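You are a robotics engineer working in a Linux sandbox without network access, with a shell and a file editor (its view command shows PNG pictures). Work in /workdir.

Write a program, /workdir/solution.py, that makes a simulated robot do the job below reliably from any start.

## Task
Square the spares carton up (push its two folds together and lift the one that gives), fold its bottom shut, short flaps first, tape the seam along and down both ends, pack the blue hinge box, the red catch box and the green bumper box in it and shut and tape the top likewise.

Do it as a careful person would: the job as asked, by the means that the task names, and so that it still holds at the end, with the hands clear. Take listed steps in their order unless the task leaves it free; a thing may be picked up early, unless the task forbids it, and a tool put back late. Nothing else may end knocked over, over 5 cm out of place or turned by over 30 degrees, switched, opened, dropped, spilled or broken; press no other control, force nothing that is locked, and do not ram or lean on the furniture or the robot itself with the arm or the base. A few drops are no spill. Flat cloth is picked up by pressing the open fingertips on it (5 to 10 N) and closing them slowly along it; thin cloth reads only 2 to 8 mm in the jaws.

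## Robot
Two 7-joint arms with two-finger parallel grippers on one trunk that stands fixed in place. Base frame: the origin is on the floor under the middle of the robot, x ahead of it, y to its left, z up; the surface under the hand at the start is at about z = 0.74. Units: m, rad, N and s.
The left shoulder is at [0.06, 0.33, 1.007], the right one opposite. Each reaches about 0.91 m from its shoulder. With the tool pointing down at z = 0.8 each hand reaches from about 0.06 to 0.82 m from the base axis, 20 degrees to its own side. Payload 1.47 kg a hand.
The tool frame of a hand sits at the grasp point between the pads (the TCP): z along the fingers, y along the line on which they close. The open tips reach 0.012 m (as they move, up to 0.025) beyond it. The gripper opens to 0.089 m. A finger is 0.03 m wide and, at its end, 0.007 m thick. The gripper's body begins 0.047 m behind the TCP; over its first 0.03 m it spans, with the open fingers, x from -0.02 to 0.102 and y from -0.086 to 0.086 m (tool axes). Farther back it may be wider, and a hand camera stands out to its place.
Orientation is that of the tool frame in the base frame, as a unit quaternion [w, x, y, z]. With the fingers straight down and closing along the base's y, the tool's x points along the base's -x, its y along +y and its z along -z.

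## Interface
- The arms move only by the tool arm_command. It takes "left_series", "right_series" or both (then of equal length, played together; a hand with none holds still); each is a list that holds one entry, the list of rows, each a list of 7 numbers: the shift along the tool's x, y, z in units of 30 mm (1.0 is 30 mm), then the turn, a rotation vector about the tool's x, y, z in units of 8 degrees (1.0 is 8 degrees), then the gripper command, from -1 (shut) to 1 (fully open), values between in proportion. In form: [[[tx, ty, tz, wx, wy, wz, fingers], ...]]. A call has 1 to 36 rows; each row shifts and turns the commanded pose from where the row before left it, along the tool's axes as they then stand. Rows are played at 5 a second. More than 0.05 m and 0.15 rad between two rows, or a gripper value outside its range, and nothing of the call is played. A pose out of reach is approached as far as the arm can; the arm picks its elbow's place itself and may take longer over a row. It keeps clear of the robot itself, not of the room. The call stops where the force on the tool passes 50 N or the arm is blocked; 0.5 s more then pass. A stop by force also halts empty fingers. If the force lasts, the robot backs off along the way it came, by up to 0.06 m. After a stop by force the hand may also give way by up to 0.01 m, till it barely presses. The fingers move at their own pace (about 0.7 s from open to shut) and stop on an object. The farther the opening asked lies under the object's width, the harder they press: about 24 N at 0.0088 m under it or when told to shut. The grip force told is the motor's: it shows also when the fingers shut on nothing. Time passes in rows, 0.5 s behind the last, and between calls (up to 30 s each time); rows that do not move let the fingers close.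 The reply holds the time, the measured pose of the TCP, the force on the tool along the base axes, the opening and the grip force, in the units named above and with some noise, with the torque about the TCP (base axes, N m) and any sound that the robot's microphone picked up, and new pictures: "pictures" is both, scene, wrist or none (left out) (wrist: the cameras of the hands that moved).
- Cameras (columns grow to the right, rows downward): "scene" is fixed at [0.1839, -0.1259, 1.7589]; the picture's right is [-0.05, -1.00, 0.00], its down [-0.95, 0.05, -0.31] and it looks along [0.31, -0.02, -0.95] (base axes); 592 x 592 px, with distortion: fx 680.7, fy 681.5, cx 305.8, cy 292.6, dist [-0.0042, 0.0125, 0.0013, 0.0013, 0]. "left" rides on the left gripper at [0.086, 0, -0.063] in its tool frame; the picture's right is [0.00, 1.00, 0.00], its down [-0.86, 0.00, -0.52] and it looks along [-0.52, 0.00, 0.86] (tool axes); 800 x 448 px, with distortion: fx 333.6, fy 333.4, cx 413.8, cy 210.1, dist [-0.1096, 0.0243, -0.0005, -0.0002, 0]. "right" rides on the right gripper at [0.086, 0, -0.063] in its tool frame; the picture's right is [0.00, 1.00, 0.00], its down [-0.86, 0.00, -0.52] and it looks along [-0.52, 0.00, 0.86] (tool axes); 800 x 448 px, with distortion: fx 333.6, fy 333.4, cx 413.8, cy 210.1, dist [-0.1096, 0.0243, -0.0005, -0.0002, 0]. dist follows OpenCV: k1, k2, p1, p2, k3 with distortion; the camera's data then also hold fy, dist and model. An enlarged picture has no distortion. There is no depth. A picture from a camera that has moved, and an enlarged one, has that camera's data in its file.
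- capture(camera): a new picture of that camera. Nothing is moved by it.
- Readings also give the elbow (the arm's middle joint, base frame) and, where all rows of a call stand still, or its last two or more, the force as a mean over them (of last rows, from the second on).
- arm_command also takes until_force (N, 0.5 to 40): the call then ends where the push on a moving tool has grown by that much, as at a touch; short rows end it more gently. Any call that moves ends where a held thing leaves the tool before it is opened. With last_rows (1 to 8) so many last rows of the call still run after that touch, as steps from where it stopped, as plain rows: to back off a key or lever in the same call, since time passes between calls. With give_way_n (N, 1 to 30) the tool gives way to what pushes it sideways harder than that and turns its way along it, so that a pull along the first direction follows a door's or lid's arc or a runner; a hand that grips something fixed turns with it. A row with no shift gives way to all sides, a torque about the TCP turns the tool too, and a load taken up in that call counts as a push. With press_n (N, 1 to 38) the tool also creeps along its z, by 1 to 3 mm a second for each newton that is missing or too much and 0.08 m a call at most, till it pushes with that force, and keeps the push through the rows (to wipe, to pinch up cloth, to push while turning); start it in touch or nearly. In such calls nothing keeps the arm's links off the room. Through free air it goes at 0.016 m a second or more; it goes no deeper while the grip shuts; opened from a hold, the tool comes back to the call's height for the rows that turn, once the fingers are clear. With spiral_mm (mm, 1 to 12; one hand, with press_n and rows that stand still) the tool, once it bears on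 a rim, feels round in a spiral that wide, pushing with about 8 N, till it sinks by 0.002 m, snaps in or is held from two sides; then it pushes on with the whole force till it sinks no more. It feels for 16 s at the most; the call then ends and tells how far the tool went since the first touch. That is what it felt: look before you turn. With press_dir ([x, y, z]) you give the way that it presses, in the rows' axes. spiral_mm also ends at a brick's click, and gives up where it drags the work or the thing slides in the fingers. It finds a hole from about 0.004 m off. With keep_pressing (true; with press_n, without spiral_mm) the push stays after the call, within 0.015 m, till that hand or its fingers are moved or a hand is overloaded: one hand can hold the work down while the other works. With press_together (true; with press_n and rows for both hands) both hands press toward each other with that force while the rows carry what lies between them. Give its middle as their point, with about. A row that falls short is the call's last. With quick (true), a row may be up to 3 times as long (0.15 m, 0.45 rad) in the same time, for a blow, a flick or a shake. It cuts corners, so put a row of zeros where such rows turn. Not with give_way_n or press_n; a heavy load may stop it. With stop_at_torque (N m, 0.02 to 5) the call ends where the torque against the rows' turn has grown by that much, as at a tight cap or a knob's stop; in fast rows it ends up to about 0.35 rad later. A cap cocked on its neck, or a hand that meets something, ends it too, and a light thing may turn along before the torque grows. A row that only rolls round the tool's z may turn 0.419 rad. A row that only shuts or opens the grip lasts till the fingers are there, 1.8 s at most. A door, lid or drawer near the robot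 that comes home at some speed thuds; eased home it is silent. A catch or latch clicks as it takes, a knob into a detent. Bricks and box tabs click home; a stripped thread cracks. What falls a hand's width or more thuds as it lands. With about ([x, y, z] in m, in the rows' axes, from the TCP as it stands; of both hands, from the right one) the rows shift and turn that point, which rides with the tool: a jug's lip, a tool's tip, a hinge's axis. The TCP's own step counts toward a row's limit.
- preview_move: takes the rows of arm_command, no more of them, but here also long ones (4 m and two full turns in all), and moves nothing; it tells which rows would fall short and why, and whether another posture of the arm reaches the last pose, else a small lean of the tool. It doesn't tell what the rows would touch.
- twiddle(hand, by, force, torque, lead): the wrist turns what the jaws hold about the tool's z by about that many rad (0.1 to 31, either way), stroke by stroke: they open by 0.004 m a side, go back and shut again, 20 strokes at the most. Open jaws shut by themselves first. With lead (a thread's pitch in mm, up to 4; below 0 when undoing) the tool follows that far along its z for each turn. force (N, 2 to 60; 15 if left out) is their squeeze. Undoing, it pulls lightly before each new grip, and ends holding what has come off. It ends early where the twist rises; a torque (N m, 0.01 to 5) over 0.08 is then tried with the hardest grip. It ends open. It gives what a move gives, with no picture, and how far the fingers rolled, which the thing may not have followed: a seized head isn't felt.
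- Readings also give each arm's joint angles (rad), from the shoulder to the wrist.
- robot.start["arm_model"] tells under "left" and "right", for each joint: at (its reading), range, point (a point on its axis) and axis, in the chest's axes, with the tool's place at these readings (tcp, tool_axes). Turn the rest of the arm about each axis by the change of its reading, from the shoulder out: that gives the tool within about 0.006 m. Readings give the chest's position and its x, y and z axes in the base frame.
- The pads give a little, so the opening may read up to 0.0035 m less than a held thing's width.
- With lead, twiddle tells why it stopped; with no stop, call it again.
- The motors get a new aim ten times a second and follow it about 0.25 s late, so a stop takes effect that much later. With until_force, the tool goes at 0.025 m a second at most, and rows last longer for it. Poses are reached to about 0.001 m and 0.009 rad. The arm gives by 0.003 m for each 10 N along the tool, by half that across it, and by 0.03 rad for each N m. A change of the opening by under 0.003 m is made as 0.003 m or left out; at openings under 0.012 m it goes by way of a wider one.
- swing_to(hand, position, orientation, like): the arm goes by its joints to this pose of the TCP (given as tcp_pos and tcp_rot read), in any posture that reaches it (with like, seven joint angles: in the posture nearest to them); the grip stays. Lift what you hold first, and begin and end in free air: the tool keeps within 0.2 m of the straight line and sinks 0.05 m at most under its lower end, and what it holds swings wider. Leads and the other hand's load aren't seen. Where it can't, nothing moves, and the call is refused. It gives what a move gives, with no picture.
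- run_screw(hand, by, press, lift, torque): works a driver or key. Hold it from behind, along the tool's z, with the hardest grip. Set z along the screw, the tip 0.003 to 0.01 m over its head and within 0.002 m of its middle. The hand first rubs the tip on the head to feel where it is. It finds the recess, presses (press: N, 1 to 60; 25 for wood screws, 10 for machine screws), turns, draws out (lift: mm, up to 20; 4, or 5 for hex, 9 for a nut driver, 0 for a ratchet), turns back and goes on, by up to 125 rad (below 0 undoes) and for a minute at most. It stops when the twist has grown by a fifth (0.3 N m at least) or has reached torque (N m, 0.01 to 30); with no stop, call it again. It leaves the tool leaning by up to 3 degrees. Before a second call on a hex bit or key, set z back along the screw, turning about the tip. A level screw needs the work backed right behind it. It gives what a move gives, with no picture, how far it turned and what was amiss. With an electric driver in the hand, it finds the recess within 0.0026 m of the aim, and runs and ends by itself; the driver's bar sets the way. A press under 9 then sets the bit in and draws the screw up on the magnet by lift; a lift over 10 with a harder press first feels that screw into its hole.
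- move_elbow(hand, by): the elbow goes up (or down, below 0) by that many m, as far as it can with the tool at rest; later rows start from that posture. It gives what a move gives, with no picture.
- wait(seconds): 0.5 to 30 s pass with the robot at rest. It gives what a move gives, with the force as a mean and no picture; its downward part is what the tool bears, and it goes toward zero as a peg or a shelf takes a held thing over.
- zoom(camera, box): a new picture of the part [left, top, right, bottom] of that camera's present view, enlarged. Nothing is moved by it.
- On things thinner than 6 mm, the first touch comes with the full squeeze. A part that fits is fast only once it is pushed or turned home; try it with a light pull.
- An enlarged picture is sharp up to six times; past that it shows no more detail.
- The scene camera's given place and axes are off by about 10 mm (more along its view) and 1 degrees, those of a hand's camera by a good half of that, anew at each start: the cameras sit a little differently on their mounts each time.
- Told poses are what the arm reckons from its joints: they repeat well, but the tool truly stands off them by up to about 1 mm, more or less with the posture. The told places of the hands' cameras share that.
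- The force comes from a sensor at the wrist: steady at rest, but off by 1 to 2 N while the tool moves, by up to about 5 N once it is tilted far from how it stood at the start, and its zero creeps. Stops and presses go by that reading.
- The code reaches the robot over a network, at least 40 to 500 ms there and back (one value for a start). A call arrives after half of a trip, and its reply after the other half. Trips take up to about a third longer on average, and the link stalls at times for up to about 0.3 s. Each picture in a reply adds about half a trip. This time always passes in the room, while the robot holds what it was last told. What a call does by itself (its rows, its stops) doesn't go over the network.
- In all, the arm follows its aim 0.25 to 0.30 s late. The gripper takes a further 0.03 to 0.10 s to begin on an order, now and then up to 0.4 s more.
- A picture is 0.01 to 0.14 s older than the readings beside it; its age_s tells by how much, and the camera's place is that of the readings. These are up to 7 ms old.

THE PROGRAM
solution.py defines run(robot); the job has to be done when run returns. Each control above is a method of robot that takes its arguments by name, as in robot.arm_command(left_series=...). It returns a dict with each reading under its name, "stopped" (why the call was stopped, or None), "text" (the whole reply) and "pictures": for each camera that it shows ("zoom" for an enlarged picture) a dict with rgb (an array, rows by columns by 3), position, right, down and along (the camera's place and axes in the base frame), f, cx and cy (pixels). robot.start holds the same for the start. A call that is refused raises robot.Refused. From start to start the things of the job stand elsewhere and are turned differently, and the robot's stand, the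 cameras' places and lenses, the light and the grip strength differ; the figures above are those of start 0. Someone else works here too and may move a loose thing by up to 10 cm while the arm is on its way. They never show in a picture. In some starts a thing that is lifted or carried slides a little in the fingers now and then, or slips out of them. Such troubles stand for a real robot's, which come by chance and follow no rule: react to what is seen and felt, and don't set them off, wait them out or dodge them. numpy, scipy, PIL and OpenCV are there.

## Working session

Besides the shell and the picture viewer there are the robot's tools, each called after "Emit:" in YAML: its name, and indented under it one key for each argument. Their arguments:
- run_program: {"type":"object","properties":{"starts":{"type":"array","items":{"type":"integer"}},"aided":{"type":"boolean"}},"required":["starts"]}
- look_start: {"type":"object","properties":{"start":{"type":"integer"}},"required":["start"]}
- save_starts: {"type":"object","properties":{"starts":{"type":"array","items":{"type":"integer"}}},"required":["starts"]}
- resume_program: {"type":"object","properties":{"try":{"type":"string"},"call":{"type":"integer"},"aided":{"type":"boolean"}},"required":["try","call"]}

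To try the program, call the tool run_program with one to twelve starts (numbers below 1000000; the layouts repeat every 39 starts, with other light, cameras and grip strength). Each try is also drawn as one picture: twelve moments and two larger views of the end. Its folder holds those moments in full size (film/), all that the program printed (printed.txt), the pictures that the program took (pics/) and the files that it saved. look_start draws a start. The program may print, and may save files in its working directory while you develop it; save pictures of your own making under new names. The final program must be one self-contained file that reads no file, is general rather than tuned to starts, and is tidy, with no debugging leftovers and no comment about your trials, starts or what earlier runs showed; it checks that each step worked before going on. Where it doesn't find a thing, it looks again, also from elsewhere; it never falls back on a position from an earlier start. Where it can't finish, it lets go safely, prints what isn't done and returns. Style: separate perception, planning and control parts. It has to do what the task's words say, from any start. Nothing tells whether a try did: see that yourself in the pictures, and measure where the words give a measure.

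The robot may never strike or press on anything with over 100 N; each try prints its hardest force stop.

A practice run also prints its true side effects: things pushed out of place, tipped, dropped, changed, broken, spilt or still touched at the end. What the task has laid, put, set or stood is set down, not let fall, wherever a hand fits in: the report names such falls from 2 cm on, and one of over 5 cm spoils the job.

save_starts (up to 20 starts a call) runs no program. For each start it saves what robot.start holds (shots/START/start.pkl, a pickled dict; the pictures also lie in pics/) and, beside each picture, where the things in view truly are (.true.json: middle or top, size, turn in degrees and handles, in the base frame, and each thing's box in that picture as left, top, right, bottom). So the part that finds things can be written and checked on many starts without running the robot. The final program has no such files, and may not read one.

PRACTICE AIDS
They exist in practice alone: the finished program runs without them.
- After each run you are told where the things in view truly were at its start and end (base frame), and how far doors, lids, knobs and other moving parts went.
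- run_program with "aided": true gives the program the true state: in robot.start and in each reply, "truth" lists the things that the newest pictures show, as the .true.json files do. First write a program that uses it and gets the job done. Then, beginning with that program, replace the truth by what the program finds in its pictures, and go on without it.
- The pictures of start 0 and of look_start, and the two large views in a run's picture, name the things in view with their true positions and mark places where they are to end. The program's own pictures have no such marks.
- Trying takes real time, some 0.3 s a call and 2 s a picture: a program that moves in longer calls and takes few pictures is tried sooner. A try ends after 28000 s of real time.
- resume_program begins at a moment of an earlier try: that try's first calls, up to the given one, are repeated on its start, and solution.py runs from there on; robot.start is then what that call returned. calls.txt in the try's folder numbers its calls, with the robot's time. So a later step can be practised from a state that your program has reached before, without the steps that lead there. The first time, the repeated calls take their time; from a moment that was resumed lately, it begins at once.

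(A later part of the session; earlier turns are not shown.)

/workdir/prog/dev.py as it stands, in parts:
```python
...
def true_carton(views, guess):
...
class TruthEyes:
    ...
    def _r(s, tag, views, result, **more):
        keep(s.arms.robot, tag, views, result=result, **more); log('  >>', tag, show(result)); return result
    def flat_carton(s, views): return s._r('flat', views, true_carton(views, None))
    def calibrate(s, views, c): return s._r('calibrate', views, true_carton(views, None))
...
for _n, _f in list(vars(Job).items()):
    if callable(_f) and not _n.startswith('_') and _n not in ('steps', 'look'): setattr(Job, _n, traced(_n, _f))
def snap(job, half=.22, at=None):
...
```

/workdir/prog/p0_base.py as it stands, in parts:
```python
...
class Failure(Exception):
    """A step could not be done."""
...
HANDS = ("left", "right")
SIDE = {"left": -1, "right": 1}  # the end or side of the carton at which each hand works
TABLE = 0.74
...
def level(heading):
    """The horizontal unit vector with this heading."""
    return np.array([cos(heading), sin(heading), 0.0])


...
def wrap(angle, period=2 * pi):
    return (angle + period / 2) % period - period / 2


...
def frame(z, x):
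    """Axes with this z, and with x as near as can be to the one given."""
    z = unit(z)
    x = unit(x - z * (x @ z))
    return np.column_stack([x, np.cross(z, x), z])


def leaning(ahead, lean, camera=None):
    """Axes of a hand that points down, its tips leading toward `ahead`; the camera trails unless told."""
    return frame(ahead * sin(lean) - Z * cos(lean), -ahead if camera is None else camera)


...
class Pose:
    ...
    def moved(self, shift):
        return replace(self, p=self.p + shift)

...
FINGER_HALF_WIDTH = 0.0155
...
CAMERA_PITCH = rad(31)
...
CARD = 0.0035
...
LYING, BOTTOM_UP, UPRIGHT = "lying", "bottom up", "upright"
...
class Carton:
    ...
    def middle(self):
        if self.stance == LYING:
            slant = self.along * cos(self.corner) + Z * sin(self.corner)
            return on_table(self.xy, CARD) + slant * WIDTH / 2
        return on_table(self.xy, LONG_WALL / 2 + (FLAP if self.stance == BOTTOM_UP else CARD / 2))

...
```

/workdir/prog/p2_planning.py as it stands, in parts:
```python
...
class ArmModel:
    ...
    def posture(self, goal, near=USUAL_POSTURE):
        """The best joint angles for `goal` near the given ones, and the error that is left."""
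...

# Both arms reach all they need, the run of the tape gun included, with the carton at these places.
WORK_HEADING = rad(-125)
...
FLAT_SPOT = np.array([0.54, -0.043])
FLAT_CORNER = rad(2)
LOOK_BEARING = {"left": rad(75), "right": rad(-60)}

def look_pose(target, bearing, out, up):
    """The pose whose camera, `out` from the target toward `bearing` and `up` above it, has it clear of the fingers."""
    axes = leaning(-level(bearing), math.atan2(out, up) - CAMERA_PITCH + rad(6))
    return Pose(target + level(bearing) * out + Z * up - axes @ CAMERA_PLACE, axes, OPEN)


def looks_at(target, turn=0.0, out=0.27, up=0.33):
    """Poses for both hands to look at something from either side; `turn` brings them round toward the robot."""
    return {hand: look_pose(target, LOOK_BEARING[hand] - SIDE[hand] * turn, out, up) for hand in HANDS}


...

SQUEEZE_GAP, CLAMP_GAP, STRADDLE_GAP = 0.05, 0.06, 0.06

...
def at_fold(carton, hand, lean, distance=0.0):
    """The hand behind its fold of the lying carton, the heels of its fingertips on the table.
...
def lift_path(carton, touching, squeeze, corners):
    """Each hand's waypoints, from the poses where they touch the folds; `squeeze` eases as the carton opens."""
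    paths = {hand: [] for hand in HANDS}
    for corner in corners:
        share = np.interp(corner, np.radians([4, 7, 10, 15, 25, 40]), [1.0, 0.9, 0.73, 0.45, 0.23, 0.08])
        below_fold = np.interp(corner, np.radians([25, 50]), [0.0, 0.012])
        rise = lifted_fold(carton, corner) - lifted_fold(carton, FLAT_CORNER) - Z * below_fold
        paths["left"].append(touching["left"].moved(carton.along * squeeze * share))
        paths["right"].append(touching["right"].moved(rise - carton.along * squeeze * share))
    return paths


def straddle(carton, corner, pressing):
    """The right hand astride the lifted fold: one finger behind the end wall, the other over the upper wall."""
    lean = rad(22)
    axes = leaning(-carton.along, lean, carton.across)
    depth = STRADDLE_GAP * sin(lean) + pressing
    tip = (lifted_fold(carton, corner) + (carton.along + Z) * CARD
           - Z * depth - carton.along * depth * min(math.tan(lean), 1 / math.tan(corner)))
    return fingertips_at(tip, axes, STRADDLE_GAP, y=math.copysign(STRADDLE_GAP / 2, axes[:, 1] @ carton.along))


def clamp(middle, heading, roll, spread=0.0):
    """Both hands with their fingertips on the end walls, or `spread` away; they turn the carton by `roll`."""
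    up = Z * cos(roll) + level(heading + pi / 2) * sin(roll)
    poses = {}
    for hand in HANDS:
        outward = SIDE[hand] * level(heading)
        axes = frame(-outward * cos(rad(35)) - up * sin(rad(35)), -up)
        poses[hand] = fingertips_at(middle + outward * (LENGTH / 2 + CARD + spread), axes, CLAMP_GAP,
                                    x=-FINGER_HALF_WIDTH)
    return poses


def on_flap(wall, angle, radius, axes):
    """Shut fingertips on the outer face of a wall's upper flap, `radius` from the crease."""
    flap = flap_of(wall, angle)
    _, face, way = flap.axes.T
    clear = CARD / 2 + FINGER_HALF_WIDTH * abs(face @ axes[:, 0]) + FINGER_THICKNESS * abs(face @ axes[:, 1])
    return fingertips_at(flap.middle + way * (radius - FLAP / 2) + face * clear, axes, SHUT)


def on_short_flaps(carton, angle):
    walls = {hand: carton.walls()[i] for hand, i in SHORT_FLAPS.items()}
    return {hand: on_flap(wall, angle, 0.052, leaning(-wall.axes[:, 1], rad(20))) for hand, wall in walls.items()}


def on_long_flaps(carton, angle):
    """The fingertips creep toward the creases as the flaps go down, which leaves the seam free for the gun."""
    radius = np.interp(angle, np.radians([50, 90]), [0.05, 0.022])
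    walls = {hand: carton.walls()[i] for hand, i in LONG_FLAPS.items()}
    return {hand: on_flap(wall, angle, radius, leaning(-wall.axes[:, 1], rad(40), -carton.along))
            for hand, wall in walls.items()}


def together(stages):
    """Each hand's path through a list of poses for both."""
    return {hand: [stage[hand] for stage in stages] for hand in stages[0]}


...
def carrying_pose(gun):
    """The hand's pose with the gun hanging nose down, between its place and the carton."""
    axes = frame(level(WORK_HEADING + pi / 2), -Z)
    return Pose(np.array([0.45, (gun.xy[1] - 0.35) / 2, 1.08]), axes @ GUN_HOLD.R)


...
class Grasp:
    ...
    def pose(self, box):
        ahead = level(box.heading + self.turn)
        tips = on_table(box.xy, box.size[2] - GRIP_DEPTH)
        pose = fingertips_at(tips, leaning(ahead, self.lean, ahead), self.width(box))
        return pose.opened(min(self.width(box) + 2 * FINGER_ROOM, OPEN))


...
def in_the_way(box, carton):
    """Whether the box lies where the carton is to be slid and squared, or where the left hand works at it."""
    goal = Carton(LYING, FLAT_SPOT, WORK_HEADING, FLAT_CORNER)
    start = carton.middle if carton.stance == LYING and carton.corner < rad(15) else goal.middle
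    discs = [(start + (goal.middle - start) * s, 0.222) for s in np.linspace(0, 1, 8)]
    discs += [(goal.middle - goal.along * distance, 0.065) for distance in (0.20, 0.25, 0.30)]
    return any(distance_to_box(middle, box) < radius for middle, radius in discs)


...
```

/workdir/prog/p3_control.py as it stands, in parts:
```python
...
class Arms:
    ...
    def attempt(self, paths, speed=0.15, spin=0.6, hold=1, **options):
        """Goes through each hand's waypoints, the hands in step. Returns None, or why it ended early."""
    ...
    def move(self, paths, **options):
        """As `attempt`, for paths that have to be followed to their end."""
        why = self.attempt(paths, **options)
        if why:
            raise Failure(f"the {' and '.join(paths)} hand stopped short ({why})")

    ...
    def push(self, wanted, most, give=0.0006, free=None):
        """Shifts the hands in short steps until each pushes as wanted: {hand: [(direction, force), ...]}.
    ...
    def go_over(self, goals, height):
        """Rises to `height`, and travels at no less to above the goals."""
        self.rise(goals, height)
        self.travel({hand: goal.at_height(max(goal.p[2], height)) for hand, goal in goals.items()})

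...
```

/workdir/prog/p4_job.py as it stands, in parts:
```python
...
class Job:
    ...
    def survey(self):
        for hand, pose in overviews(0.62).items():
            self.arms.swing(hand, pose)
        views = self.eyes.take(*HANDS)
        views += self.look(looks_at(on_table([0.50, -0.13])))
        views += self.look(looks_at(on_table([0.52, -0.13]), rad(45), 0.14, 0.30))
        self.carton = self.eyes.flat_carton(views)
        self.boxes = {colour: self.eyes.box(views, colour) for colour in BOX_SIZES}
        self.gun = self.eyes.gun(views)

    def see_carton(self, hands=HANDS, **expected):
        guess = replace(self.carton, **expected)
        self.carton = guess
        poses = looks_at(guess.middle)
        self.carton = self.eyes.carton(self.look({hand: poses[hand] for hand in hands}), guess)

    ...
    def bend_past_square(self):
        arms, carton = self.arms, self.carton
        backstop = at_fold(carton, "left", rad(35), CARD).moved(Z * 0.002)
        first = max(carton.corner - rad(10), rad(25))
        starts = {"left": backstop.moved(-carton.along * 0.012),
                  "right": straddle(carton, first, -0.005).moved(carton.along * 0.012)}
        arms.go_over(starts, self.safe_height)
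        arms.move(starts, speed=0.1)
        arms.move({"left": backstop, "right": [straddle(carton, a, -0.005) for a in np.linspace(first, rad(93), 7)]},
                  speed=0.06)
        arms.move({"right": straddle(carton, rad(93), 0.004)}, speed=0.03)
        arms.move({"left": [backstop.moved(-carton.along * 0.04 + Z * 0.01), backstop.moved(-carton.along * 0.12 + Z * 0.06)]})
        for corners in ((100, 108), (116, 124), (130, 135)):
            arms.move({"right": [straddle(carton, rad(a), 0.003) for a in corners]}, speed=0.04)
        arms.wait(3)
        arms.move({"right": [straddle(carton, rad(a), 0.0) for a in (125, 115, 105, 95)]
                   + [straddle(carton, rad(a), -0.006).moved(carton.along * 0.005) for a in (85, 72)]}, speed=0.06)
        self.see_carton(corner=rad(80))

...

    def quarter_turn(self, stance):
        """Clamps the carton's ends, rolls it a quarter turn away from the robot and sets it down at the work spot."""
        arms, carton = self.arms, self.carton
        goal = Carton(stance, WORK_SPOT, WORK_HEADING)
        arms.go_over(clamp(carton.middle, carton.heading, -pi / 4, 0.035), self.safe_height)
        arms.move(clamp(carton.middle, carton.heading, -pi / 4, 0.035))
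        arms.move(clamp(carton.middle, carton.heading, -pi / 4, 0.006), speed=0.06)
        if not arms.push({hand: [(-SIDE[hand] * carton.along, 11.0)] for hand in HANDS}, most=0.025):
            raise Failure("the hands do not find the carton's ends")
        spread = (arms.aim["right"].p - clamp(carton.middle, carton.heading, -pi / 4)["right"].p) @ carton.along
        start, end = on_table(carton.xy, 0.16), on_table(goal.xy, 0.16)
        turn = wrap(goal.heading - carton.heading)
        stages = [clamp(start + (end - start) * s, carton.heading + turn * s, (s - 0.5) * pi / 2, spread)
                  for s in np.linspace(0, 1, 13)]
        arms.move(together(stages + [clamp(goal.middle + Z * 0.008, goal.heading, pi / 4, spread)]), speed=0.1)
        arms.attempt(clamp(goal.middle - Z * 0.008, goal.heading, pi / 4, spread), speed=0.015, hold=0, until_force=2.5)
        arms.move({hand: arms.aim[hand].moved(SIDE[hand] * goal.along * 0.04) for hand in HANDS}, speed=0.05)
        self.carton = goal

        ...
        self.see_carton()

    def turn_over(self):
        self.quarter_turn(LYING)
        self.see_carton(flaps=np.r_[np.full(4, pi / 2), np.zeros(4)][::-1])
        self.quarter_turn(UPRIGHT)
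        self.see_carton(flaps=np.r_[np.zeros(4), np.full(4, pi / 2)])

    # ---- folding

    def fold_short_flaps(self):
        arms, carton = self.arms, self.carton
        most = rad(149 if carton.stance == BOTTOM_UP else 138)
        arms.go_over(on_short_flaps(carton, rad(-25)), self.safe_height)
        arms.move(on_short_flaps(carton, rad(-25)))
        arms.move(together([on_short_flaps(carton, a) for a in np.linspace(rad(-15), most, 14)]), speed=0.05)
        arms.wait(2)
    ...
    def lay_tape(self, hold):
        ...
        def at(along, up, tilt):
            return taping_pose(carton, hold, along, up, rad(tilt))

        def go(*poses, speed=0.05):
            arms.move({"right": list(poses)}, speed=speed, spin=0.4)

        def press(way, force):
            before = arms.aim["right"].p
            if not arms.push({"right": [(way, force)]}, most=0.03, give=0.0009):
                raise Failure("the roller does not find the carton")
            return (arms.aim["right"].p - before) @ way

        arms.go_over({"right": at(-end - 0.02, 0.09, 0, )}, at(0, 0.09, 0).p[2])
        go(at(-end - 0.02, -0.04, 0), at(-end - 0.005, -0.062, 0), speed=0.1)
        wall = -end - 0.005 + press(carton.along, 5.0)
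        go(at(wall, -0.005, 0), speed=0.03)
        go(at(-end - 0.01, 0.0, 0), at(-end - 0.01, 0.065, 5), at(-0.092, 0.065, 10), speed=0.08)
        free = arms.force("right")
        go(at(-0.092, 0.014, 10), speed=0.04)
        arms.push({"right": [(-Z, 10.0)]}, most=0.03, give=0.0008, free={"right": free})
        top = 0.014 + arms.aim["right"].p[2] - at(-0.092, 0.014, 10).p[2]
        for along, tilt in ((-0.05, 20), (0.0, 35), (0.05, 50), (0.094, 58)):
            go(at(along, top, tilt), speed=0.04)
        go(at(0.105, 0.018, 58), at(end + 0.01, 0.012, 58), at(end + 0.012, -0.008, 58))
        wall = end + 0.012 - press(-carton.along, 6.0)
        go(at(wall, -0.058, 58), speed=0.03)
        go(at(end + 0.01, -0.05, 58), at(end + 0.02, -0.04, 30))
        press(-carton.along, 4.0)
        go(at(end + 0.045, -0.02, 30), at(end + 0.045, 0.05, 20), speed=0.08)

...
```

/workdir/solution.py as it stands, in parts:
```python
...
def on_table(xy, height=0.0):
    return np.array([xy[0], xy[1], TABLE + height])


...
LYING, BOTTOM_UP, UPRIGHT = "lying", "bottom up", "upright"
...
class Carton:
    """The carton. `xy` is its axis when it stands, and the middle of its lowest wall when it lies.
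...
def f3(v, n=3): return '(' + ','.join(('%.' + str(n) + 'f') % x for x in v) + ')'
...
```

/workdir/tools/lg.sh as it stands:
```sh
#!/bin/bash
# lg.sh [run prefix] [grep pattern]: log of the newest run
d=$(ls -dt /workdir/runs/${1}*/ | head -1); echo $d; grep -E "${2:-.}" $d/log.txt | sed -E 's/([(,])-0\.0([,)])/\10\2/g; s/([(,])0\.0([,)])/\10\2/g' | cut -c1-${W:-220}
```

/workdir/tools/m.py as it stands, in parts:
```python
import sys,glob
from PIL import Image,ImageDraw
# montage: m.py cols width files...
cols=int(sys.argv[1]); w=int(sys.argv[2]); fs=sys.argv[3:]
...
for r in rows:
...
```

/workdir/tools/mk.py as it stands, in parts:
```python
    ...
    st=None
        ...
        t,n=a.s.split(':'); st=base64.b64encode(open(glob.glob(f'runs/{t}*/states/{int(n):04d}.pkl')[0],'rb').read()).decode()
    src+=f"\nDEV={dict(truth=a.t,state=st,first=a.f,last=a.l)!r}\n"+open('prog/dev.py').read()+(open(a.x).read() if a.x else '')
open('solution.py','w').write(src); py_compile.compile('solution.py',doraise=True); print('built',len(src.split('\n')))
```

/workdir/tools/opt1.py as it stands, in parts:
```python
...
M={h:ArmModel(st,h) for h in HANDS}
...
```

```bash
cd /workdir; sed -i 's/axes = frame(-outward \* cos(rad(35)) - up \* sin(rad(35)), -up)/axes = frame(-outward * cos(CLAMP_SLOPE) - up * sin(CLAMP_SLOPE), -up)/; s/^SQUEEZE_GAP, CLAMP_GAP, STRADDLE_GAP = 0.05, 0.06, 0.06/&\nCLAMP_SLOPE = rad(55)/' prog/p2_planning.py; tools/mk.py -t; python3 - <<'E'
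src=open('tools/opt1.py').read().split('for hd in')[0]
exec(src)
import solution
def pq(P): return ' '.join(f3(q,1)+('' if e<1e-3 else 'E%.0f'%(e*1e3)) for q,e in (M[h].posture(P[h]) for h in P))
for b in (50,60):
  solution.CLAMP_SLOPE=rad(b); print('beta',b)
  for hd,xy,z,ts in ((-125,(.44,-.18),.12,(-45,-30,-20,20,30,45)),(-125,(.44,-.18),.28,(-30,30)),(-125,FLAT_SPOT,.072,(-60,-45)),(-110,(.5,-.1),.072,(-60,60))):
    for t in ts: print(hd,xy,z,t,pq(clamp(on_table(xy,z),rad(hd),rad(t),.03)))
for s in (BOTTOM_UP,UPRIGHT):
    c=Carton(s,np.array([.44,-.18]),WORK_HEADING); print('short',pq(on_short_flaps(c,-.4))); print('long',pq(on_long_flaps(c,-.5)),pq(on_long_flaps(c,1.5)))
E
```

```text
built 1265
beta 50
-125 (0.44, -0.18) 0.12 -45 (0.4,0.4,0.1,2.0,1.5,0.7,-0.1) (0.2,-0.8,-0.3,3.2,2.7,0.2,-0.9)
-125 (0.44, -0.18) 0.12 -30 (0.4,0.4,0.1,1.9,1.2,0.8,0.3) (0.5,-0.8,-0.5,3.0,2.3,-0.1,-0.4)
-125 (0.44, -0.18) 0.12 -20 (0.5,0.5,-0.0,1.8,1.0,0.9,0.6) (0.8,-0.8,-0.9,2.9,2.5,-0.3,-0.7)
-125 (0.44, -0.18) 0.12 20 (0.3,0.9,0.3,1.1,0.4,1.6,1.5) (-0.3,-0.3,-0.1,2.8,0.9,1.1,1.3)
-125 (0.44, -0.18) 0.12 30 (0.4,1.2,0.1,0.5,0.5,1.9,1.7) (-0.3,-0.2,-0.2,2.7,0.8,1.2,1.4)
-125 (0.44, -0.18) 0.12 45 (0.2,1.3,0.7,0.7,0.1,1.9,2.0)E46 (-0.4,0.0,-0.2,2.5,0.8,1.4,1.5)
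-125 (0.44, -0.18) 0.28 -30 (0.3,0.2,0.1,1.8,1.0,1.0,0.7) (-0.0,-1.4,-0.2,3.1,0.3,0.8,1.7)
-125 (0.44, -0.18) 0.28 30 (0.3,1.2,0.7,0.2,0.1,2.2,2.0)E32 (-0.3,-0.5,-0.2,2.5,0.7,1.6,1.7)
-125 [ 0.54  -0.043] 0.072 -60 (0.1,0.7,0.0,1.9,1.6,1.1,-0.6) (0.3,0.1,0.3,2.8,-2.7,1.0,-1.3)
-125 [ 0.54  -0.043] 0.072 -45 (0.1,0.7,0.0,1.8,1.3,1.0,-0.2) (0.5,0.5,0.1,2.9,0.3,-1.3,2.2)
-110 (0.5, -0.1) 0.072 -60 (0.2,0.4,0.1,2.3,2.1,0.9,-0.8) (0.0,0.0,0.0,2.9,2.7,1.0,-1.1)
-110 (0.5, -0.1) 0.072 60 (0.2,1.7,0.8,0.1,0.0,2.3,2.2)E33 (-0.2,0.6,-0.1,1.9,0.8,1.6,1.6)
beta 60
-125 (0.44, -0.18) 0.12 -45 (0.4,0.3,0.2,2.1,1.7,0.5,-0.2) (-0.1,-0.8,0.6,3.1,2.8,0.1,-0.2)
-125 (0.44, -0.18) 0.12 -30 (0.5,0.4,0.1,2.0,1.1,0.6,0.4) (0.4,-0.7,-0.1,3.0,2.5,-0.1,-0.3)
-125 (0.44, -0.18) 0.12 -20 (0.5,0.4,0.0,1.9,0.9,0.7,0.8) (-0.1,-0.4,-0.5,2.9,-2.2,-0.4,-2.5)
-125 (0.44, -0.18) 0.12 20 (0.4,0.9,0.2,1.0,0.3,1.6,1.5) (-0.3,-0.3,-0.0,2.7,0.7,1.0,1.5)
-125 (0.44, -0.18) 0.12 30 (0.4,1.2,0.2,0.6,0.3,1.9,1.7)E10 (-0.3,-0.2,-0.1,2.6,0.7,1.2,1.5)
-125 (0.44, -0.18) 0.12 45 (0.3,1.2,0.6,0.7,0.0,2.0,1.9)E61 (-0.3,0.0,-0.1,2.4,0.7,1.4,1.6)
-125 (0.44, -0.18) 0.28 -30 (0.1,0.1,0.5,1.9,0.7,0.8,0.9) (0.1,-1.4,-0.1,3.0,-0.0,0.8,2.1)
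-125 (0.44, -0.18) 0.28 30 (0.2,0.9,0.7,0.8,0.0,2.0,1.9)E46 (-0.3,-0.4,-0.2,2.4,0.6,1.6,1.8)
-125 [ 0.54  -0.043] 0.072 -60 (0.1,0.6,0.0,2.0,1.8,0.9,-0.7) (0.3,0.1,0.3,2.8,-2.3,0.9,-1.5)
-125 [ 0.54  -0.043] 0.072 -45 (0.2,0.6,0.0,1.9,1.4,0.8,-0.2) (0.2,0.5,0.6,2.8,0.7,-1.1,1.9)
-110 (0.5, -0.1) 0.072 -60 (0.3,0.4,0.1,2.3,2.4,0.7,-1.0) (0.3,0.7,-0.1,2.9,-0.0,-1.6,1.9)
-110 (0.5, -0.1) 0.072 60 (0.1,1.4,0.6,0.7,0.1,2.1,2.1)E61 (-0.1,0.7,-0.1,1.8,0.7,1.7,1.7)
short (0.4,0.5,0.3,1.4,0.2,1.3,1.5) (-0.0,-0.8,-0.1,2.7,0.3,1.0,2.0)
long (0.0,-0.2,1.0,2.4,-0.5,0.2,2.5) (-0.0,0.5,-0.0,1.3,0.4,1.9,-1.0) (0.8,0.1,0.2,2.2,-1.0,0.3,2.8) (0.1,0.4,-0.0,1.7,0.4,1.7,-1.0)
short (0.4,0.5,0.3,1.6,0.2,1.1,1.4) (0.0,-0.7,-0.1,2.9,0.4,0.8,1.9)
long (0.8,0.3,0.6,2.1,1.8,-0.6,0.3) (-0.0,0.6,-0.0,1.5,0.4,1.7,-1.1) (1.2,0.4,0.1,1.9,1.9,-0.4,0.1) (0.1,0.5,-0.0,1.7,0.4,1.5,-1.1)
```

```bash
cd /workdir; python3 - <<'E'
import re
s=open('prog/p2_planning.py').read()
s=s.replace("CLAMP_SLOPE = rad(55)","CLAMP_SLOPE = rad(35)")
old=s[s.index("# Both arms reach all"):s.index("LOOK_BEARING")]
s=s.replace(old,'''# The carton's places: at each of them both arms reach all that they have to do there.
FLAT_CORNER = rad(2)
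FOR_SQUARING = Carton(LYING, np.array([0.53, -0.03]), rad(-115), FLAT_CORNER)
FOR_TURNING = Carton(LYING, np.array([0.50, -0.06]), rad(-102))
FOR_TAPING = Carton(BOTTOM_UP, np.array([0.44, -0.18]), rad(-127))
''')
s=s.replace("WORK_HEADING + pi / 2","FOR_TAPING.heading + pi / 2").replace("axes = frame(level(FOR_TAPING.heading + pi / 2), -Z)","axes = frame(FOR_TAPING.across, -Z)")
s=s.replace("goal = Carton(LYING, FLAT_SPOT, WORK_HEADING, FLAT_CORNER)","goal = FOR_SQUARING")
s=s.replace('''def on_flap(''','''def carry_path(carton, goal, rolls, spread):
    """Each hand's waypoints for taking the clamped carton to just above `goal`, rolling from one angle to the other."""
    turn = wrap(goal.heading - carton.heading)
    height = 0.16 if rolls[0] != rolls[1] else carton.middle[2] - TABLE + 0.015
    stages = [clamp(on_table(carton.xy + (goal.xy - carton.xy) * s, height), carton.heading + turn * s,
                    rolls[0] + (rolls[1] - rolls[0]) * s, spread) for s in np.linspace(0, 1, 13)]
    return together(stages + [clamp(goal.middle + Z * 0.008, goal.heading, rolls[1], spread)])


def on_flap(''')
open('prog/p2_planning.py','w').write(s)
s=open('prog/p4_job.py').read()
s=s.replace("Carton(LYING, FLAT_SPOT, WORK_HEADING, FLAT_CORNER)","FOR_SQUARING")
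old=s[s.index("    def quarter_turn"):s.index("    # ---- folding")]
s=s.replace(old,'''    def carry(self, goal, *rolls):
        """Clamps the carton by its ends and sets it down as `goal`, the hands rolling from one angle to the other."""
        arms, carton, rolls = self.arms, self.carton, np.radians(rolls)
        apart = clamp(carton.middle, carton.heading, rolls[0], 0.03)
        arms.go_over(apart, self.safe_height)
        arms.move(apart)
        arms.move(clamp(carton.middle, carton.heading, rolls[0], 0.004), speed=0.06)
        if not arms.push({hand: [(-SIDE[hand] * carton.along, 11.0)] for hand in HANDS}, most=0.025):
            raise Failure("the hands do not find the carton's ends")
        spread = (arms.aim["right"].p - clamp(carton.middle, carton.heading, rolls[0])["right"].p) @ carton.along
        arms.move(carry_path(carton, goal, rolls, spread), speed=0.1)
        arms.attempt(clamp(goal.middle - Z * 0.008, goal.heading, rolls[1], spread), speed=0.015, hold=0, until_force=2.5)
        arms.move({hand: arms.aim[hand].moved(SIDE[hand] * goal.along * 0.035) for hand in HANDS}, speed=0.05)
        self.carton = goal

    def stand_bottom_up(self):
        self.carry(FOR_TAPING, -68, 22)
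        self.see_carton()

    def turn_over(self):
        shut, spread = np.full(4, pi / 2), np.zeros(4)
        self.carry(FOR_TURNING, 20, -70)
        self.see_carton(flaps=np.r_[spread, shut])
        self.carry(replace(FOR_TURNING, stance=UPRIGHT), 45, -45)
        self.see_carton(flaps=np.r_[spread, shut])
        self.carry(replace(FOR_TAPING, stance=UPRIGHT), 15, 15)
        self.see_carton(flaps=np.r_[spread, shut])

''')
s=s.replace("go(at(wall, -0.005, 0), speed=0.03)","go(at(wall, -0.005, 6), speed=0.03)").replace("go(at(-end - 0.01, 0.0, 0), at(-end - 0.01, 0.065, 5), at(-0.092, 0.065, 10), speed=0.08)","go(at(-end - 0.006, 0.0, 8), at(-end - 0.006, 0.065, 20), at(-0.092, 0.065, 20), speed=0.08)")
s=s.replace("at(-0.092, 0.014, 10)","at(-0.092, 0.014, 20)").replace("((-0.05, 20), (0.0, 35)","((-0.05, 27), (0.0, 38)")
s=s.replace('''arms.go_over({"right": at(-end - 0.02, 0.09, 0, )}, at(0, 0.09, 0).p[2])
        go(at(-end - 0.02, -0.04, 0), at''','''arms.go_over({"right": at(-end - 0.015, 0.075, 22)}, at(0, 0.075, 22).p[2])
        go(at(-end - 0.015, 0.0, 8), at(-end - 0.012, -0.04, 2), at''')
open('prog/p4_job.py','w').write(s)
s=open('prog/dev.py').read()
s=s.replace("return s._r('flat', views, true_carton(views, None))","return s._r('flat', views, true_carton(views, None))")
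open('prog/dev.py','w').write(s)
E
tools/mk.py -t -l 3
```

```text
built 1273
```

Emit:
run_program:
  starts: [1]
  aided: true

```text
start 1: the program ran to its end; ended at 348 s after 179 calls; force stops 0; side effects: none; picture: runs/039_start1/film.png
truly, at the start (base frame, m): spares carton middle [0.59, -0.112, 0.742], turned -78.0 degrees; blue hinge box middle [0.642, 0.242, 0.758], turned -125.0 degrees; spares carton inside top [0.546, -0.121, 0.813], turned -78.0 degrees; red catch box middle [0.759, 0.272, 0.759], turned 149.0 degrees; green bumper box middle [0.694, 0.061, 0.754], turned 129.0 degrees; spares carton back bottom flap middle [0.534, -0.267, 0.751], turned to 0.0 degrees (shut 90.0, open 0.0); spares carton front bottom flap middle [0.505, -0.13, 0.742], turned to 0.0 degrees (shut 90.0, open 0.0); spares carton left bottom flap middle [0.503, -0.099, 0.748], turned to 0.0 degrees (shut 90.0, open 0.0); spares carton back wall middle [0.618, -0.249, 0.751], turned to 178.0 degrees (shut 90.0, open 0.0); spares carton left wall middle [0.584, -0.083, 0.748], turned to 2.0 degrees (shut 90.0, open 0.0); spares carton left top flap middle [0.664, -0.066, 0.748], turned to 0.0 degrees (shut 90.0, open 0.0); spares carton back top flap middle [0.703, -0.231, 0.751], turned to 0.0 degrees (shut 90.0, open 0.0); spares carton front top flap middle [0.674, -0.094, 0.742], turned to 0.0 degrees (shut 90.0, open 0.0)
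truly, at the end (base frame, m): spares carton middle [0.569, 0.028, 0.742], turned -115.0 degrees; blue hinge box middle [0.646, 0.311, 0.758], turned -170.0 degrees; spares carton inside top [0.528, 0.046, 0.813], turned -115.0 degrees; red catch box middle [0.759, 0.272, 0.759], turned 149.0 degrees; green bumper box middle [0.526, 0.31, 0.754], turned -170.0 degrees; spares carton back top flap middle [0.593, -0.125, 0.803], turned to 0.0 degrees (shut 90.0, open 0.0); spares carton back wall middle [0.515, -0.088, 0.803], turned to 155.9 degrees (shut 90.0, open 0.0); spares carton right top flap middle [0.574, -0.157, 0.771], turned to -0.0 degrees (shut 90.0, open 0.0); spares carton left wall middle [0.584, 0.061, 0.774], turned to 24.1 degrees (shut 90.0, open 0.0); spares carton left bottom flap middle [0.509, 0.096, 0.774], turned to 0.0 degrees (shut 90.0, open 0.0); spares carton right wall middle [0.499, -0.122, 0.771], turned to 24.1 degrees (shut 90.0, open 0.0); spares carton left top flap middle [0.659, 0.026, 0.774], turned to 0.0 degrees (shut 90.0, open 0.0); spares carton back bottom flap middle [0.437, -0.052, 0.803], turned to 0.0 degrees (shut 90.0, open 0.0); spares carton front top flap middle [0.647, -0.009, 0.742], turned to 0.1 degrees (shut 90.0, open 0.0); spares carton front bottom flap middle [0.49, 0.064, 0.742], turned to 0.1 degrees (shut 90.0, open 0.0); spares carton right bottom flap middle [0.425, -0.087, 0.771], turned to 0.0 degrees (shut 90.0, open 0.0)
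truly, parts that move: spares carton back bottom flap turns from 90 (shut) to 0 (open) degrees: 0 at the start, 0 to 0 on the way, 0 at the end; spares carton front bottom flap turns from 90 (shut) to 0 (open) degrees: 0 at the start, 0 to 0.1 on the way, 0.1 at the end; spares carton left bottom flap turns from 90 (shut) to 0 (open) degrees: 0 at the start, 0 to 0 on the way, 0 at the end; spares carton back wall turns from 90 (shut) to 0 (open) degrees: 178 at the start, 114.1 to 178 on the way, 155.9 at the end; spares carton left wall turns from 90 (shut) to 0 (open) degrees: 2 at the start, 2 to 65.9 on the way, 24.1 at the end; spares carton left top flap turns from 90 (shut) to 0 (open) degrees: 0 at the start, 0 to 0 on the way, 0 at the end; spares carton back top flap turns from 90 (shut) to 0 (open) degrees: 0 at the start, 0 to 0 on the way, 0 at the end; spares carton front top flap turns from 90 (shut) to 0 (open) degrees: 0 at the start, 0 to 0.1 on the way, 0.1 at the end
FAILED Failure('the carton does not come square')
```

```bash
cd /workdir; tools/lg.sh | grep -v -E '^-- (others|holds)' | head -120
```

```text
/workdir/runs/039_start1/
==== step 0 finding the things @0
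-- survey @0
[1] 4s swing_to |l F(0,-0.6,0.6)
[2] 6s x2 |l F(0.2,-0.6,0.2)
[3] 9s swing_to |r F(0.8,0.5,0.2)
[4] 10s x2 |r F(0.5,0.9,0.3)
[7] 14s x14 |l F(0.1,0.2,-0.2) |r F(-0.7,-0.3,0.1)
[10] 18s x10 |l F(-2.0,10.0,0.2) e(3,4,-0) r(-1.2,-0.3,0.7) |r F(2.3,-10.3,-0.5) e(1,-6,-1) r(1.2,0.1,-1.0)
  >> flat lying (0.5900,-0.1116) h-78.0 a2.0 (0,0,0,0,0,0,0,0)
  >> box blue (0.6420,0.2420) h-125.0
  >> box red (0.7590,0.2720) h149.0
  >> box green (0.6940,0.0610) h129.0
  >> gun gun (0.7440,-0.5380) h-11.0
==== step 1 squaring the carton @12
-- square_carton @12
-- make_room @12
-- park_box blue @12
-- pick_box blue Grasp(hand='left', turn=3.141592653589793, lean=np.float64(0.17453292519943295)) @12
[13] 22s x12 |l F(-0.1,0.2,0.1) e(4,-0,6) r(-0.2,1.0,-0.3)
[14] 23s x2 |l F(0.4,0.2,0.3)
-- see_box blue left pose (0.6398,0.2389,0.8847) z(0.100,0.142,-0.985) @14
[15] 25s x4 |l F(0.3,0.4,0.2)
  >> box blue (0.6420,0.2420) h-125.0
[17] 27s x4 |l F(0.3,0,0.1)
[18] 29s x8 |l F(0.2,0,0.1)
[19] 31s x3 |l F(0.2,0.1,0.2) g52.0
[20] 32s x4 |l F(0.2,-0.2,-1.2) g52.0
[21] 33s x1 |l F(0.4,-0.2,-1.4) e(0,-1,-0) g52.0
[22] 36s x8 |l F(0.1,-0.1,-1.6) g52.0
[23] 37s x3 |l F(0.1,0.2,-1.4) g52.0
-- set_down left pose (0.6412,0.3093,0.7847) z(0.171,0.030,-0.985) 0.068 @23
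[24] 38s x6 |l F(0.5,0.7,0.3) e(-1,0,8) g52.0 !! stopped in row 5 (left hand): touch
[25] 40s x3 |l F(0.3,0.3,0.1)
[26] 42s x5 |l F(0.1,-0.1,0.4)
-- see_box blue left pose (0.6412,0.3093,0.8847) z(0.171,0.030,-0.985) @26
[27] 43s x4 |l F(0.2,-0.2,0)
  >> box blue (0.6460,0.3110) h-170.0
-- park_box green @28
-- pick_box green Grasp(hand='left', turn=3.141592653589793, lean=np.float64(0.17453292519943295)) @28
[29] 47s x10 |l F(-0.2,-0.2,-0.2)
[30] 48s x2 |l F(-0.1,0.1,0.1)
-- see_box green left pose (0.6914,0.0642,0.8784) z(0.109,-0.135,-0.985) @30
[31] 49s x4 |l F(-0.1,0.1,0.3)
  >> box green (0.6940,0.0610) h129.0
[33] 51s x4 |l F(0.3,-0.1,0.2)
[34] 54s x8 |l F(0.2,-0.6,1.8) e(-0,0,9) !! stopped in row 8 (left hand): touch
[35] 55s x3 |l F(-0.6,0.5,0.9)
[36] 56s x5 |l F(0.3,0.3,-0.1)
-- park_box green @36
-- pick_box green Grasp(hand='left', turn=3.141592653589793, lean=np.float64(0.17453292519943295)) @36
[37] 59s x4 |l F(0.2,0.4,-0.1)
[38] 60s x2 |l F(0.1,-0.1,0.3)
-- see_box green left pose (0.6914,0.0642,0.8784) z(0.109,-0.135,-0.985) @38
[39] 61s x4 |l F(0.1,-0.1,0.2)
  >> box green (0.7440,0.0490) h121.0
-- slide_flat_carton lying (0.5300,-0.0300) h-115.0 a2.0 (0,0,0,0,0,0,0,0) @40
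[41] 66s x17 |l F(-0.1,0.2,0) |r F(0,0.5,0.3) e(-6,3,4) r(0,-1.5,1.1)
[42] 68s x5 |l F(0.2,-0.1,0.2) |r F(-0.3,0.5,0.1)
[43] 69s x2 |l F(0,0.4,0.7) |r F(-0.1,0.4,0.2)
[44] 70s x2 |l F(0.2,0.4,0.9) |r F(-0.5,0.7,1.6)
[45] 71s x2 |l F(-1.5,-1.1,5.2) e(1,-0,4) |r F(-1.0,-2.7,8.6) e(-0,1,5)
[46] 72s x2 |l F(-2.4,-1.6,7.1) e(1,0,4) |r F(-0.9,-2.5,9.7) e(-0,1,6)
[47] 73s x2 |l F(-2.8,-1.8,8.1) e(1,0,5) |r F(-0.8,-2.1,9.7) e(-0,1,6)
[48] 77s x19 |l F(0.4,-1.2,7.4) e(2,0,5) |r F(2.1,2.9,9.2) e(1,5,6)
-- see_carton @48
[49] 79s x3 |l F(0.3,0.4,0.1) |r F(-0.2,0.4,-0.2)
[50] 82s x14 |l F(-0.1,0.2,-0.2) e(1,0,1) |r F(0.5,-0.4,-0.3)
  >> carton lying (0.5328,-0.0490) h-115.0 a2.0 (0,0,0,0,0,0,0,0)
-- make_room @52
-- park_box green @52
-- pick_box green Grasp(hand='left', turn=3.141592653589793, lean=np.float64(0.4363323129985824)) @52
[53] 91s x20 |l F(-0.3,0.5,0.2) e(-1,-1,-1)
[54] 92s x2 |l F(-0.5,-0.3,-0.1)
-- see_box green left pose (0.7388,0.0576,0.8765) z(0.218,-0.362,-0.906) @54
[55] 93s x4 |l F(-0.5,0,-0.1)
  >> box green (0.7440,0.0490) h121.0
[57] 95s x4 |l F(-0.3,0.6,0)
[58] 97s x8 |l F(-0.3,0.1,0.1)
[59] 99s x3 |l F(-0.1,0,0.4) g39.6
[60] 100s x4 |l F(-0.3,0.1,-0.5) g39.6
[61] 101s x1 |l F(-0.6,0.3,-0.6) g39.6
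[62] 104s x12 |l F(0,0.4,0) g39.6
[63] 105s x3 |l F(-0.6,0.4,0) g39.6
-- set_down left pose (0.5151,0.3083,0.7765) z(0.416,0.073,-0.906) 0.056 @63
[64] 107s x6 |l F(0,0.5,0.2) e(0,1,9) g39.6 !! stopped in row 5 (left hand): touch
[65] 109s x3 |l F(-0.2,0.6,0.1)
[66] 111s x5 |l F(0.1,0.6,0.4)
-- see_box green left pose (0.5151,0.3083,0.8765) z(0.416,0.073,-0.906) @66
[67] 112s x4 |l F(0,0.4,0.2)
  >> box green (0.5260,0.3100) h-170.0
-- lift_fold @68
[69] 117s x12 |l F(0.2,0.1,-0.1) e(2,-0,0) |r F(0.2,-0.2,-0.1)
[70] 119s x5 |l F(0,0.1,0.3) |r F(0.2,-0.4,0.2)
[71] 120s x2 |l F(-0.3,0.2,-0.2) |r F(0.2,-0.2,-0.2)
[72] 121s x2 |l F(-0.5,0.3,0.6) |r F(0.3,-0.9,2.4)
[73] 122s x2 |l F(-0.4,-0.6,3.4) e(-1,0,2) |r F(0.2,-0.8,2.5)
[74] 123s x3 |l F(-2.2,0.3,3.0) e(-3,1,2) |r F(1.6,-0.7,2.8)
[75] 124s x3 |l F(-2.7,0.2,3.4) e(-2,0,2) |r F(1.5,-0.5,2.9)
[76] 126s x3 |l F(-6.3,0.3,3.3) e(-6,-0,2) |r F(9.4,-0.5,4.5) e(4,-0,0) r(-0.1,-0.8,-0.5)
[77] 127s x3 |l F(-14.2,-0.1,2.6) e(-14,0,2) |r F(17.3,0.2,3.3) e(7,-0,-0) r(-0.2,-1.0,-0.5)
[78] 128s x3 |l F(-22.4,-1.0,2.7) e(-21,1,2) r(-0.3,1.3,0) |r F(26.3,0.4,4.7) e(11,-1,-0) r(-0.3,-1.3,-0.5)
[79] 129s x2 |l F(-28.7,-1.5,4.6) e(-28,1,2) r(-0.4,1.7,0.2) |r F(31.4,0.3,3.7) e(14,-1,-1) r(-0.4,-1.5,-0.6)
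[80] 130s x2 |l F(-31.6,-0.6,3.2) e(-30,0,1) r(-0.2,2.1,0.3) |r F(31.4,0.4,3.9) e(14,-0,-1) r(-0.3,-1.5,-0.6)
[81] 131s x2 |l F(-31.3,-0.9,3.3) e(-30,0,1) r(-0.2,2.1,0.3) |r F(30.0,1.1,0.3) e(14,-1,-3) r(-0.3,-1.6,-0.5)
[82] 132s x2 |l F(-28.6,-0.7,3.2) e(-27,0,1) r(-0.2,1.9,0.2) |r F(27.2,1.0,1.4) e(12,-1,-2) r(-0.3,-1.5,-0.6)
[83] 133s x2 |l F(-23.3,-0.7,3.3) e(-22,0,2) r(-0.2,1.5,0.2) |r F(22.0,0.7,1.5) e(9,-1,-2) r(-0.2,-1.2,-0.5)
[84] 135s x3 |l F(-14.6,-0.3,2.5) e(-14,0,1) r(-0.2,0.9,0.2) |r F(13.3,0.7,1.1) e(6,-1,-1) r(-0.1,-0.9,-0.4)
[85] 136s x4 |l F(-8.5,-0.3,2.5) e(-8,-0,1) |r F(7.3,0.3,0.2) e(2,-1,-1)
[86] 138s x5 |l F(-5.6,-1.3,2.9) e(-4,-0,1) |r F(8.1,0.5,2.6) e(3,0,0)
[87] 141s x11 |l F(-8.4,0,2.3) e(-8,-0,1) |r F(10.8,-2.8,17.7) e(2,2,7) g52.8
[88] 143s x9 |l F(-1.3,0.5,0.3) e(-2,-0,1) |r F(1.1,0.2,0.1) !! stopped in row 9 (right hand): the held thing left the tool
[89] 144s x1 |l F(-2.8,-0.1,1.7) e(-1,0,1) |r F(1.2,0.2,0)
[90] 145s x2 |l F(0.6,0.1,2.1) |r F(0.4,0.1,-0.1)
-- see_carton @90
[91] 147s x6 |l F(-0.1,0,0.1) |r F(0.3,-0.1,-0.2)
[92] 151s x12 |l F(0.1,0.3,-0.2) |r F(0.7,-0.4,-0.2)
  >> carton lying (0.5328,-0.0500) h-115.0 a23.9 (0,0,0,0,0,0,0,0)
-- bend_past_square @94
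[95] 154s x10 |l F(-1.0,0,-0.8) |r F(0.5,-0.1,-0.4)
```

```bash
cd /workdir; sed -i "s/not in ('steps', 'look')/not in ('steps', 'look', 'others', 'holds', 'set_down', 'see_box', 'see_carton')/" prog/dev.py; tools/lg.sh | sed -n '/bend_past_square @94/,$p' | head -24; cd runs/039_start1; python3 ../../tools/m.py 3 500 $(ls pics/*.png | head -9)
```

```text
-- bend_past_square @94
[95] 154s x10 |l F(-1.0,0,-0.8) |r F(0.5,-0.1,-0.4)
[96] 157s x12 |l F(-0.6,0.1,-0.7) |r F(0.3,-0.2,0.1)
[97] 162s x21 |l F(-0.6,0.3,-0.8) |r F(0.4,-0.4,-0.2)
[98] 163s x3 |r F(0.1,-0.3,-0.2)
[99] 166s x7 |l F(-0.5,0.2,-0.8)
[100] 167s x5 |r F(0.4,-0.1,-0.4)
[101] 169s x5 |r F(0.7,-0.3,-0.3)
[102] 170s x5 |r F(0.4,-0.5,-0.1)
[103] 174s wait
[104] 178s x15 |r F(0.2,-0.8,-0.5)
-- see_carton @104
[105] 179s x4 |l F(-0.4,0.2,-0.5) |r F(0.3,-0.5,-0.6)
[106] 183s x12 |l F(-0.3,0.4,-0.2) |r F(0.7,-0.7,-0.5)
  >> carton lying (0.5398,-0.0340) h-115.0 a21.0 (0,0,0,0,0,0,0,0)
-- bend_past_square @108
[109] 186s x12 |l F(-0.6,0.1,-0.7) |r F(0.3,-0.5,-0.2)
[110] 190s x12 |l F(-0.8,0,-0.3) |r F(0.1,-0.5,-0.2)
[111] 194s x21 |l F(-0.3,0,-0.7) |r F(0.4,-0.4,-0.3) e(0,-1,-1)
[112] 196s x3 |r F(0,-0.1,-0.1) e(0,-1,-1)
[113] 198s x7 |l F(-0.4,0.1,-0.7)
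[114] 199s x5 |r F(0.3,-0.5,-0.3) e(-0,-1,-2)
[115] 201s x5 |r F(0.4,-0.4,0) e(0,-1,-1)
[116] 203s x5 |r F(0.3,-0.2,-0.1) e(1,-1,-1)
```

View /workdir/out/m.png

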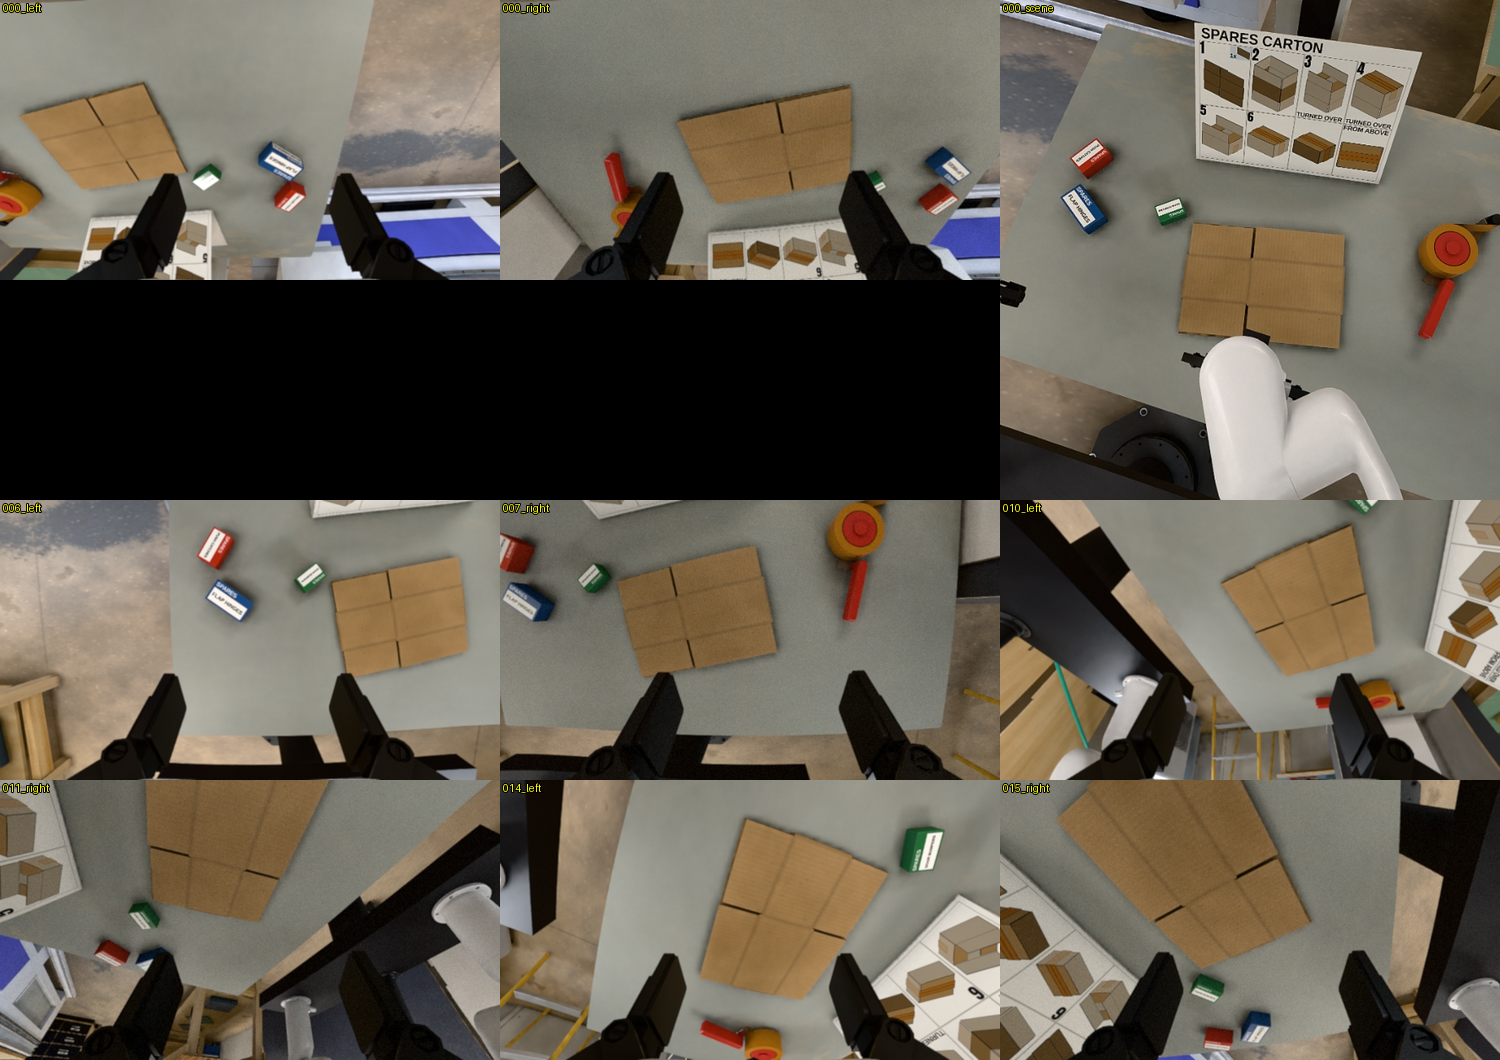

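```bash
cd /workdir; python3 - <<'E'
s=open('prog/p2_planning.py').read()
s=s.replace("[0.0, 0.012])","[0.0, 0.004])").replace("SQUEEZE_GAP, CLAMP_GAP, STRADDLE_GAP = 0.05, 0.06, 0.06","SQUEEZE_GAP, CLAMP_GAP, STRADDLE_GAP = 0.05, 0.06, 0.065")
s=s.replace("lean = rad(22)\n    axes = leaning(-carton.along","lean = rad(25)\n    axes = leaning(-carton.along")
s=s.replace(" - CAMERA_PITCH + rad(6))"," - CAMERA_PITCH)").replace("above it, has it clear of the fingers.","above it, looks at it.")
s=s.replace('''def straddle(''','''def backstop(carton, corner):
    """The left hand at the foot of its end wall, leaning back so that the wall can come over."""
    lean, lift = rad(35), 0.002
    height = 2 * FINGER_HALF_WIDTH * sin(lean) + lift
    inward = min(0.013, (height * cos(corner) - CARD) / sin(corner)) if corner > rad(45) else 0.013
    return at_fold(carton, "left", lean, -inward).moved(Z * lift)


def straddle(''')
open('prog/p2_planning.py','w').write(s)
s=open('prog/p4_job.py').read()
old=s[s.index("        backstop = at_fold"):s.index("        for corners in ((100")]
s=s.replace(old,'''
        def poses(corner):
            return {"left": backstop(carton, corner), "right": straddle(carton, corner, -0.005)}

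        apart = {hand: pose.moved(SIDE[hand] * carton.along * 0.008) for hand, pose in poses(carton.corner).items()}
        arms.go_over(apart, self.safe_height)
        arms.move(apart, speed=0.1)
        if not arms.push({hand: [(-SIDE[hand] * carton.along, 3.0)] for hand in HANDS}, most=0.025):
            raise Failure("the hands do not find the folds")
        seated = {hand: arms.aim[hand].p - pose.p for hand, pose in poses(carton.corner).items()}
        carton = replace(carton, xy=carton.xy + (seated["left"] + seated["right"])[:2] / 2)
        for corners in np.split(np.linspace(carton.corner + rad(5), rad(95), 9), 3):
            arms.move(together([poses(corner) for corner in corners]), speed=0.05)
        arms.move({"right": straddle(carton, rad(95), 0.004)}, speed=0.03)
        back = arms.aim["left"]
        arms.move({"left": [back.moved(-carton.along * 0.04 + Z * 0.02), back.moved(-carton.along * 0.11 + Z * 0.07)]})
''')
s=s.replace("looks_at(on_table([0.52, -0.13]), rad(45), 0.14, 0.30)","looks_at(on_table([0.54, -0.13]), rad(35), 0.23, 0.26)")
open('prog/p4_job.py','w').write(s)
E
tools/mk.py -t -s 039:94 -f 1 -l 5
```

```text
built 1287
```

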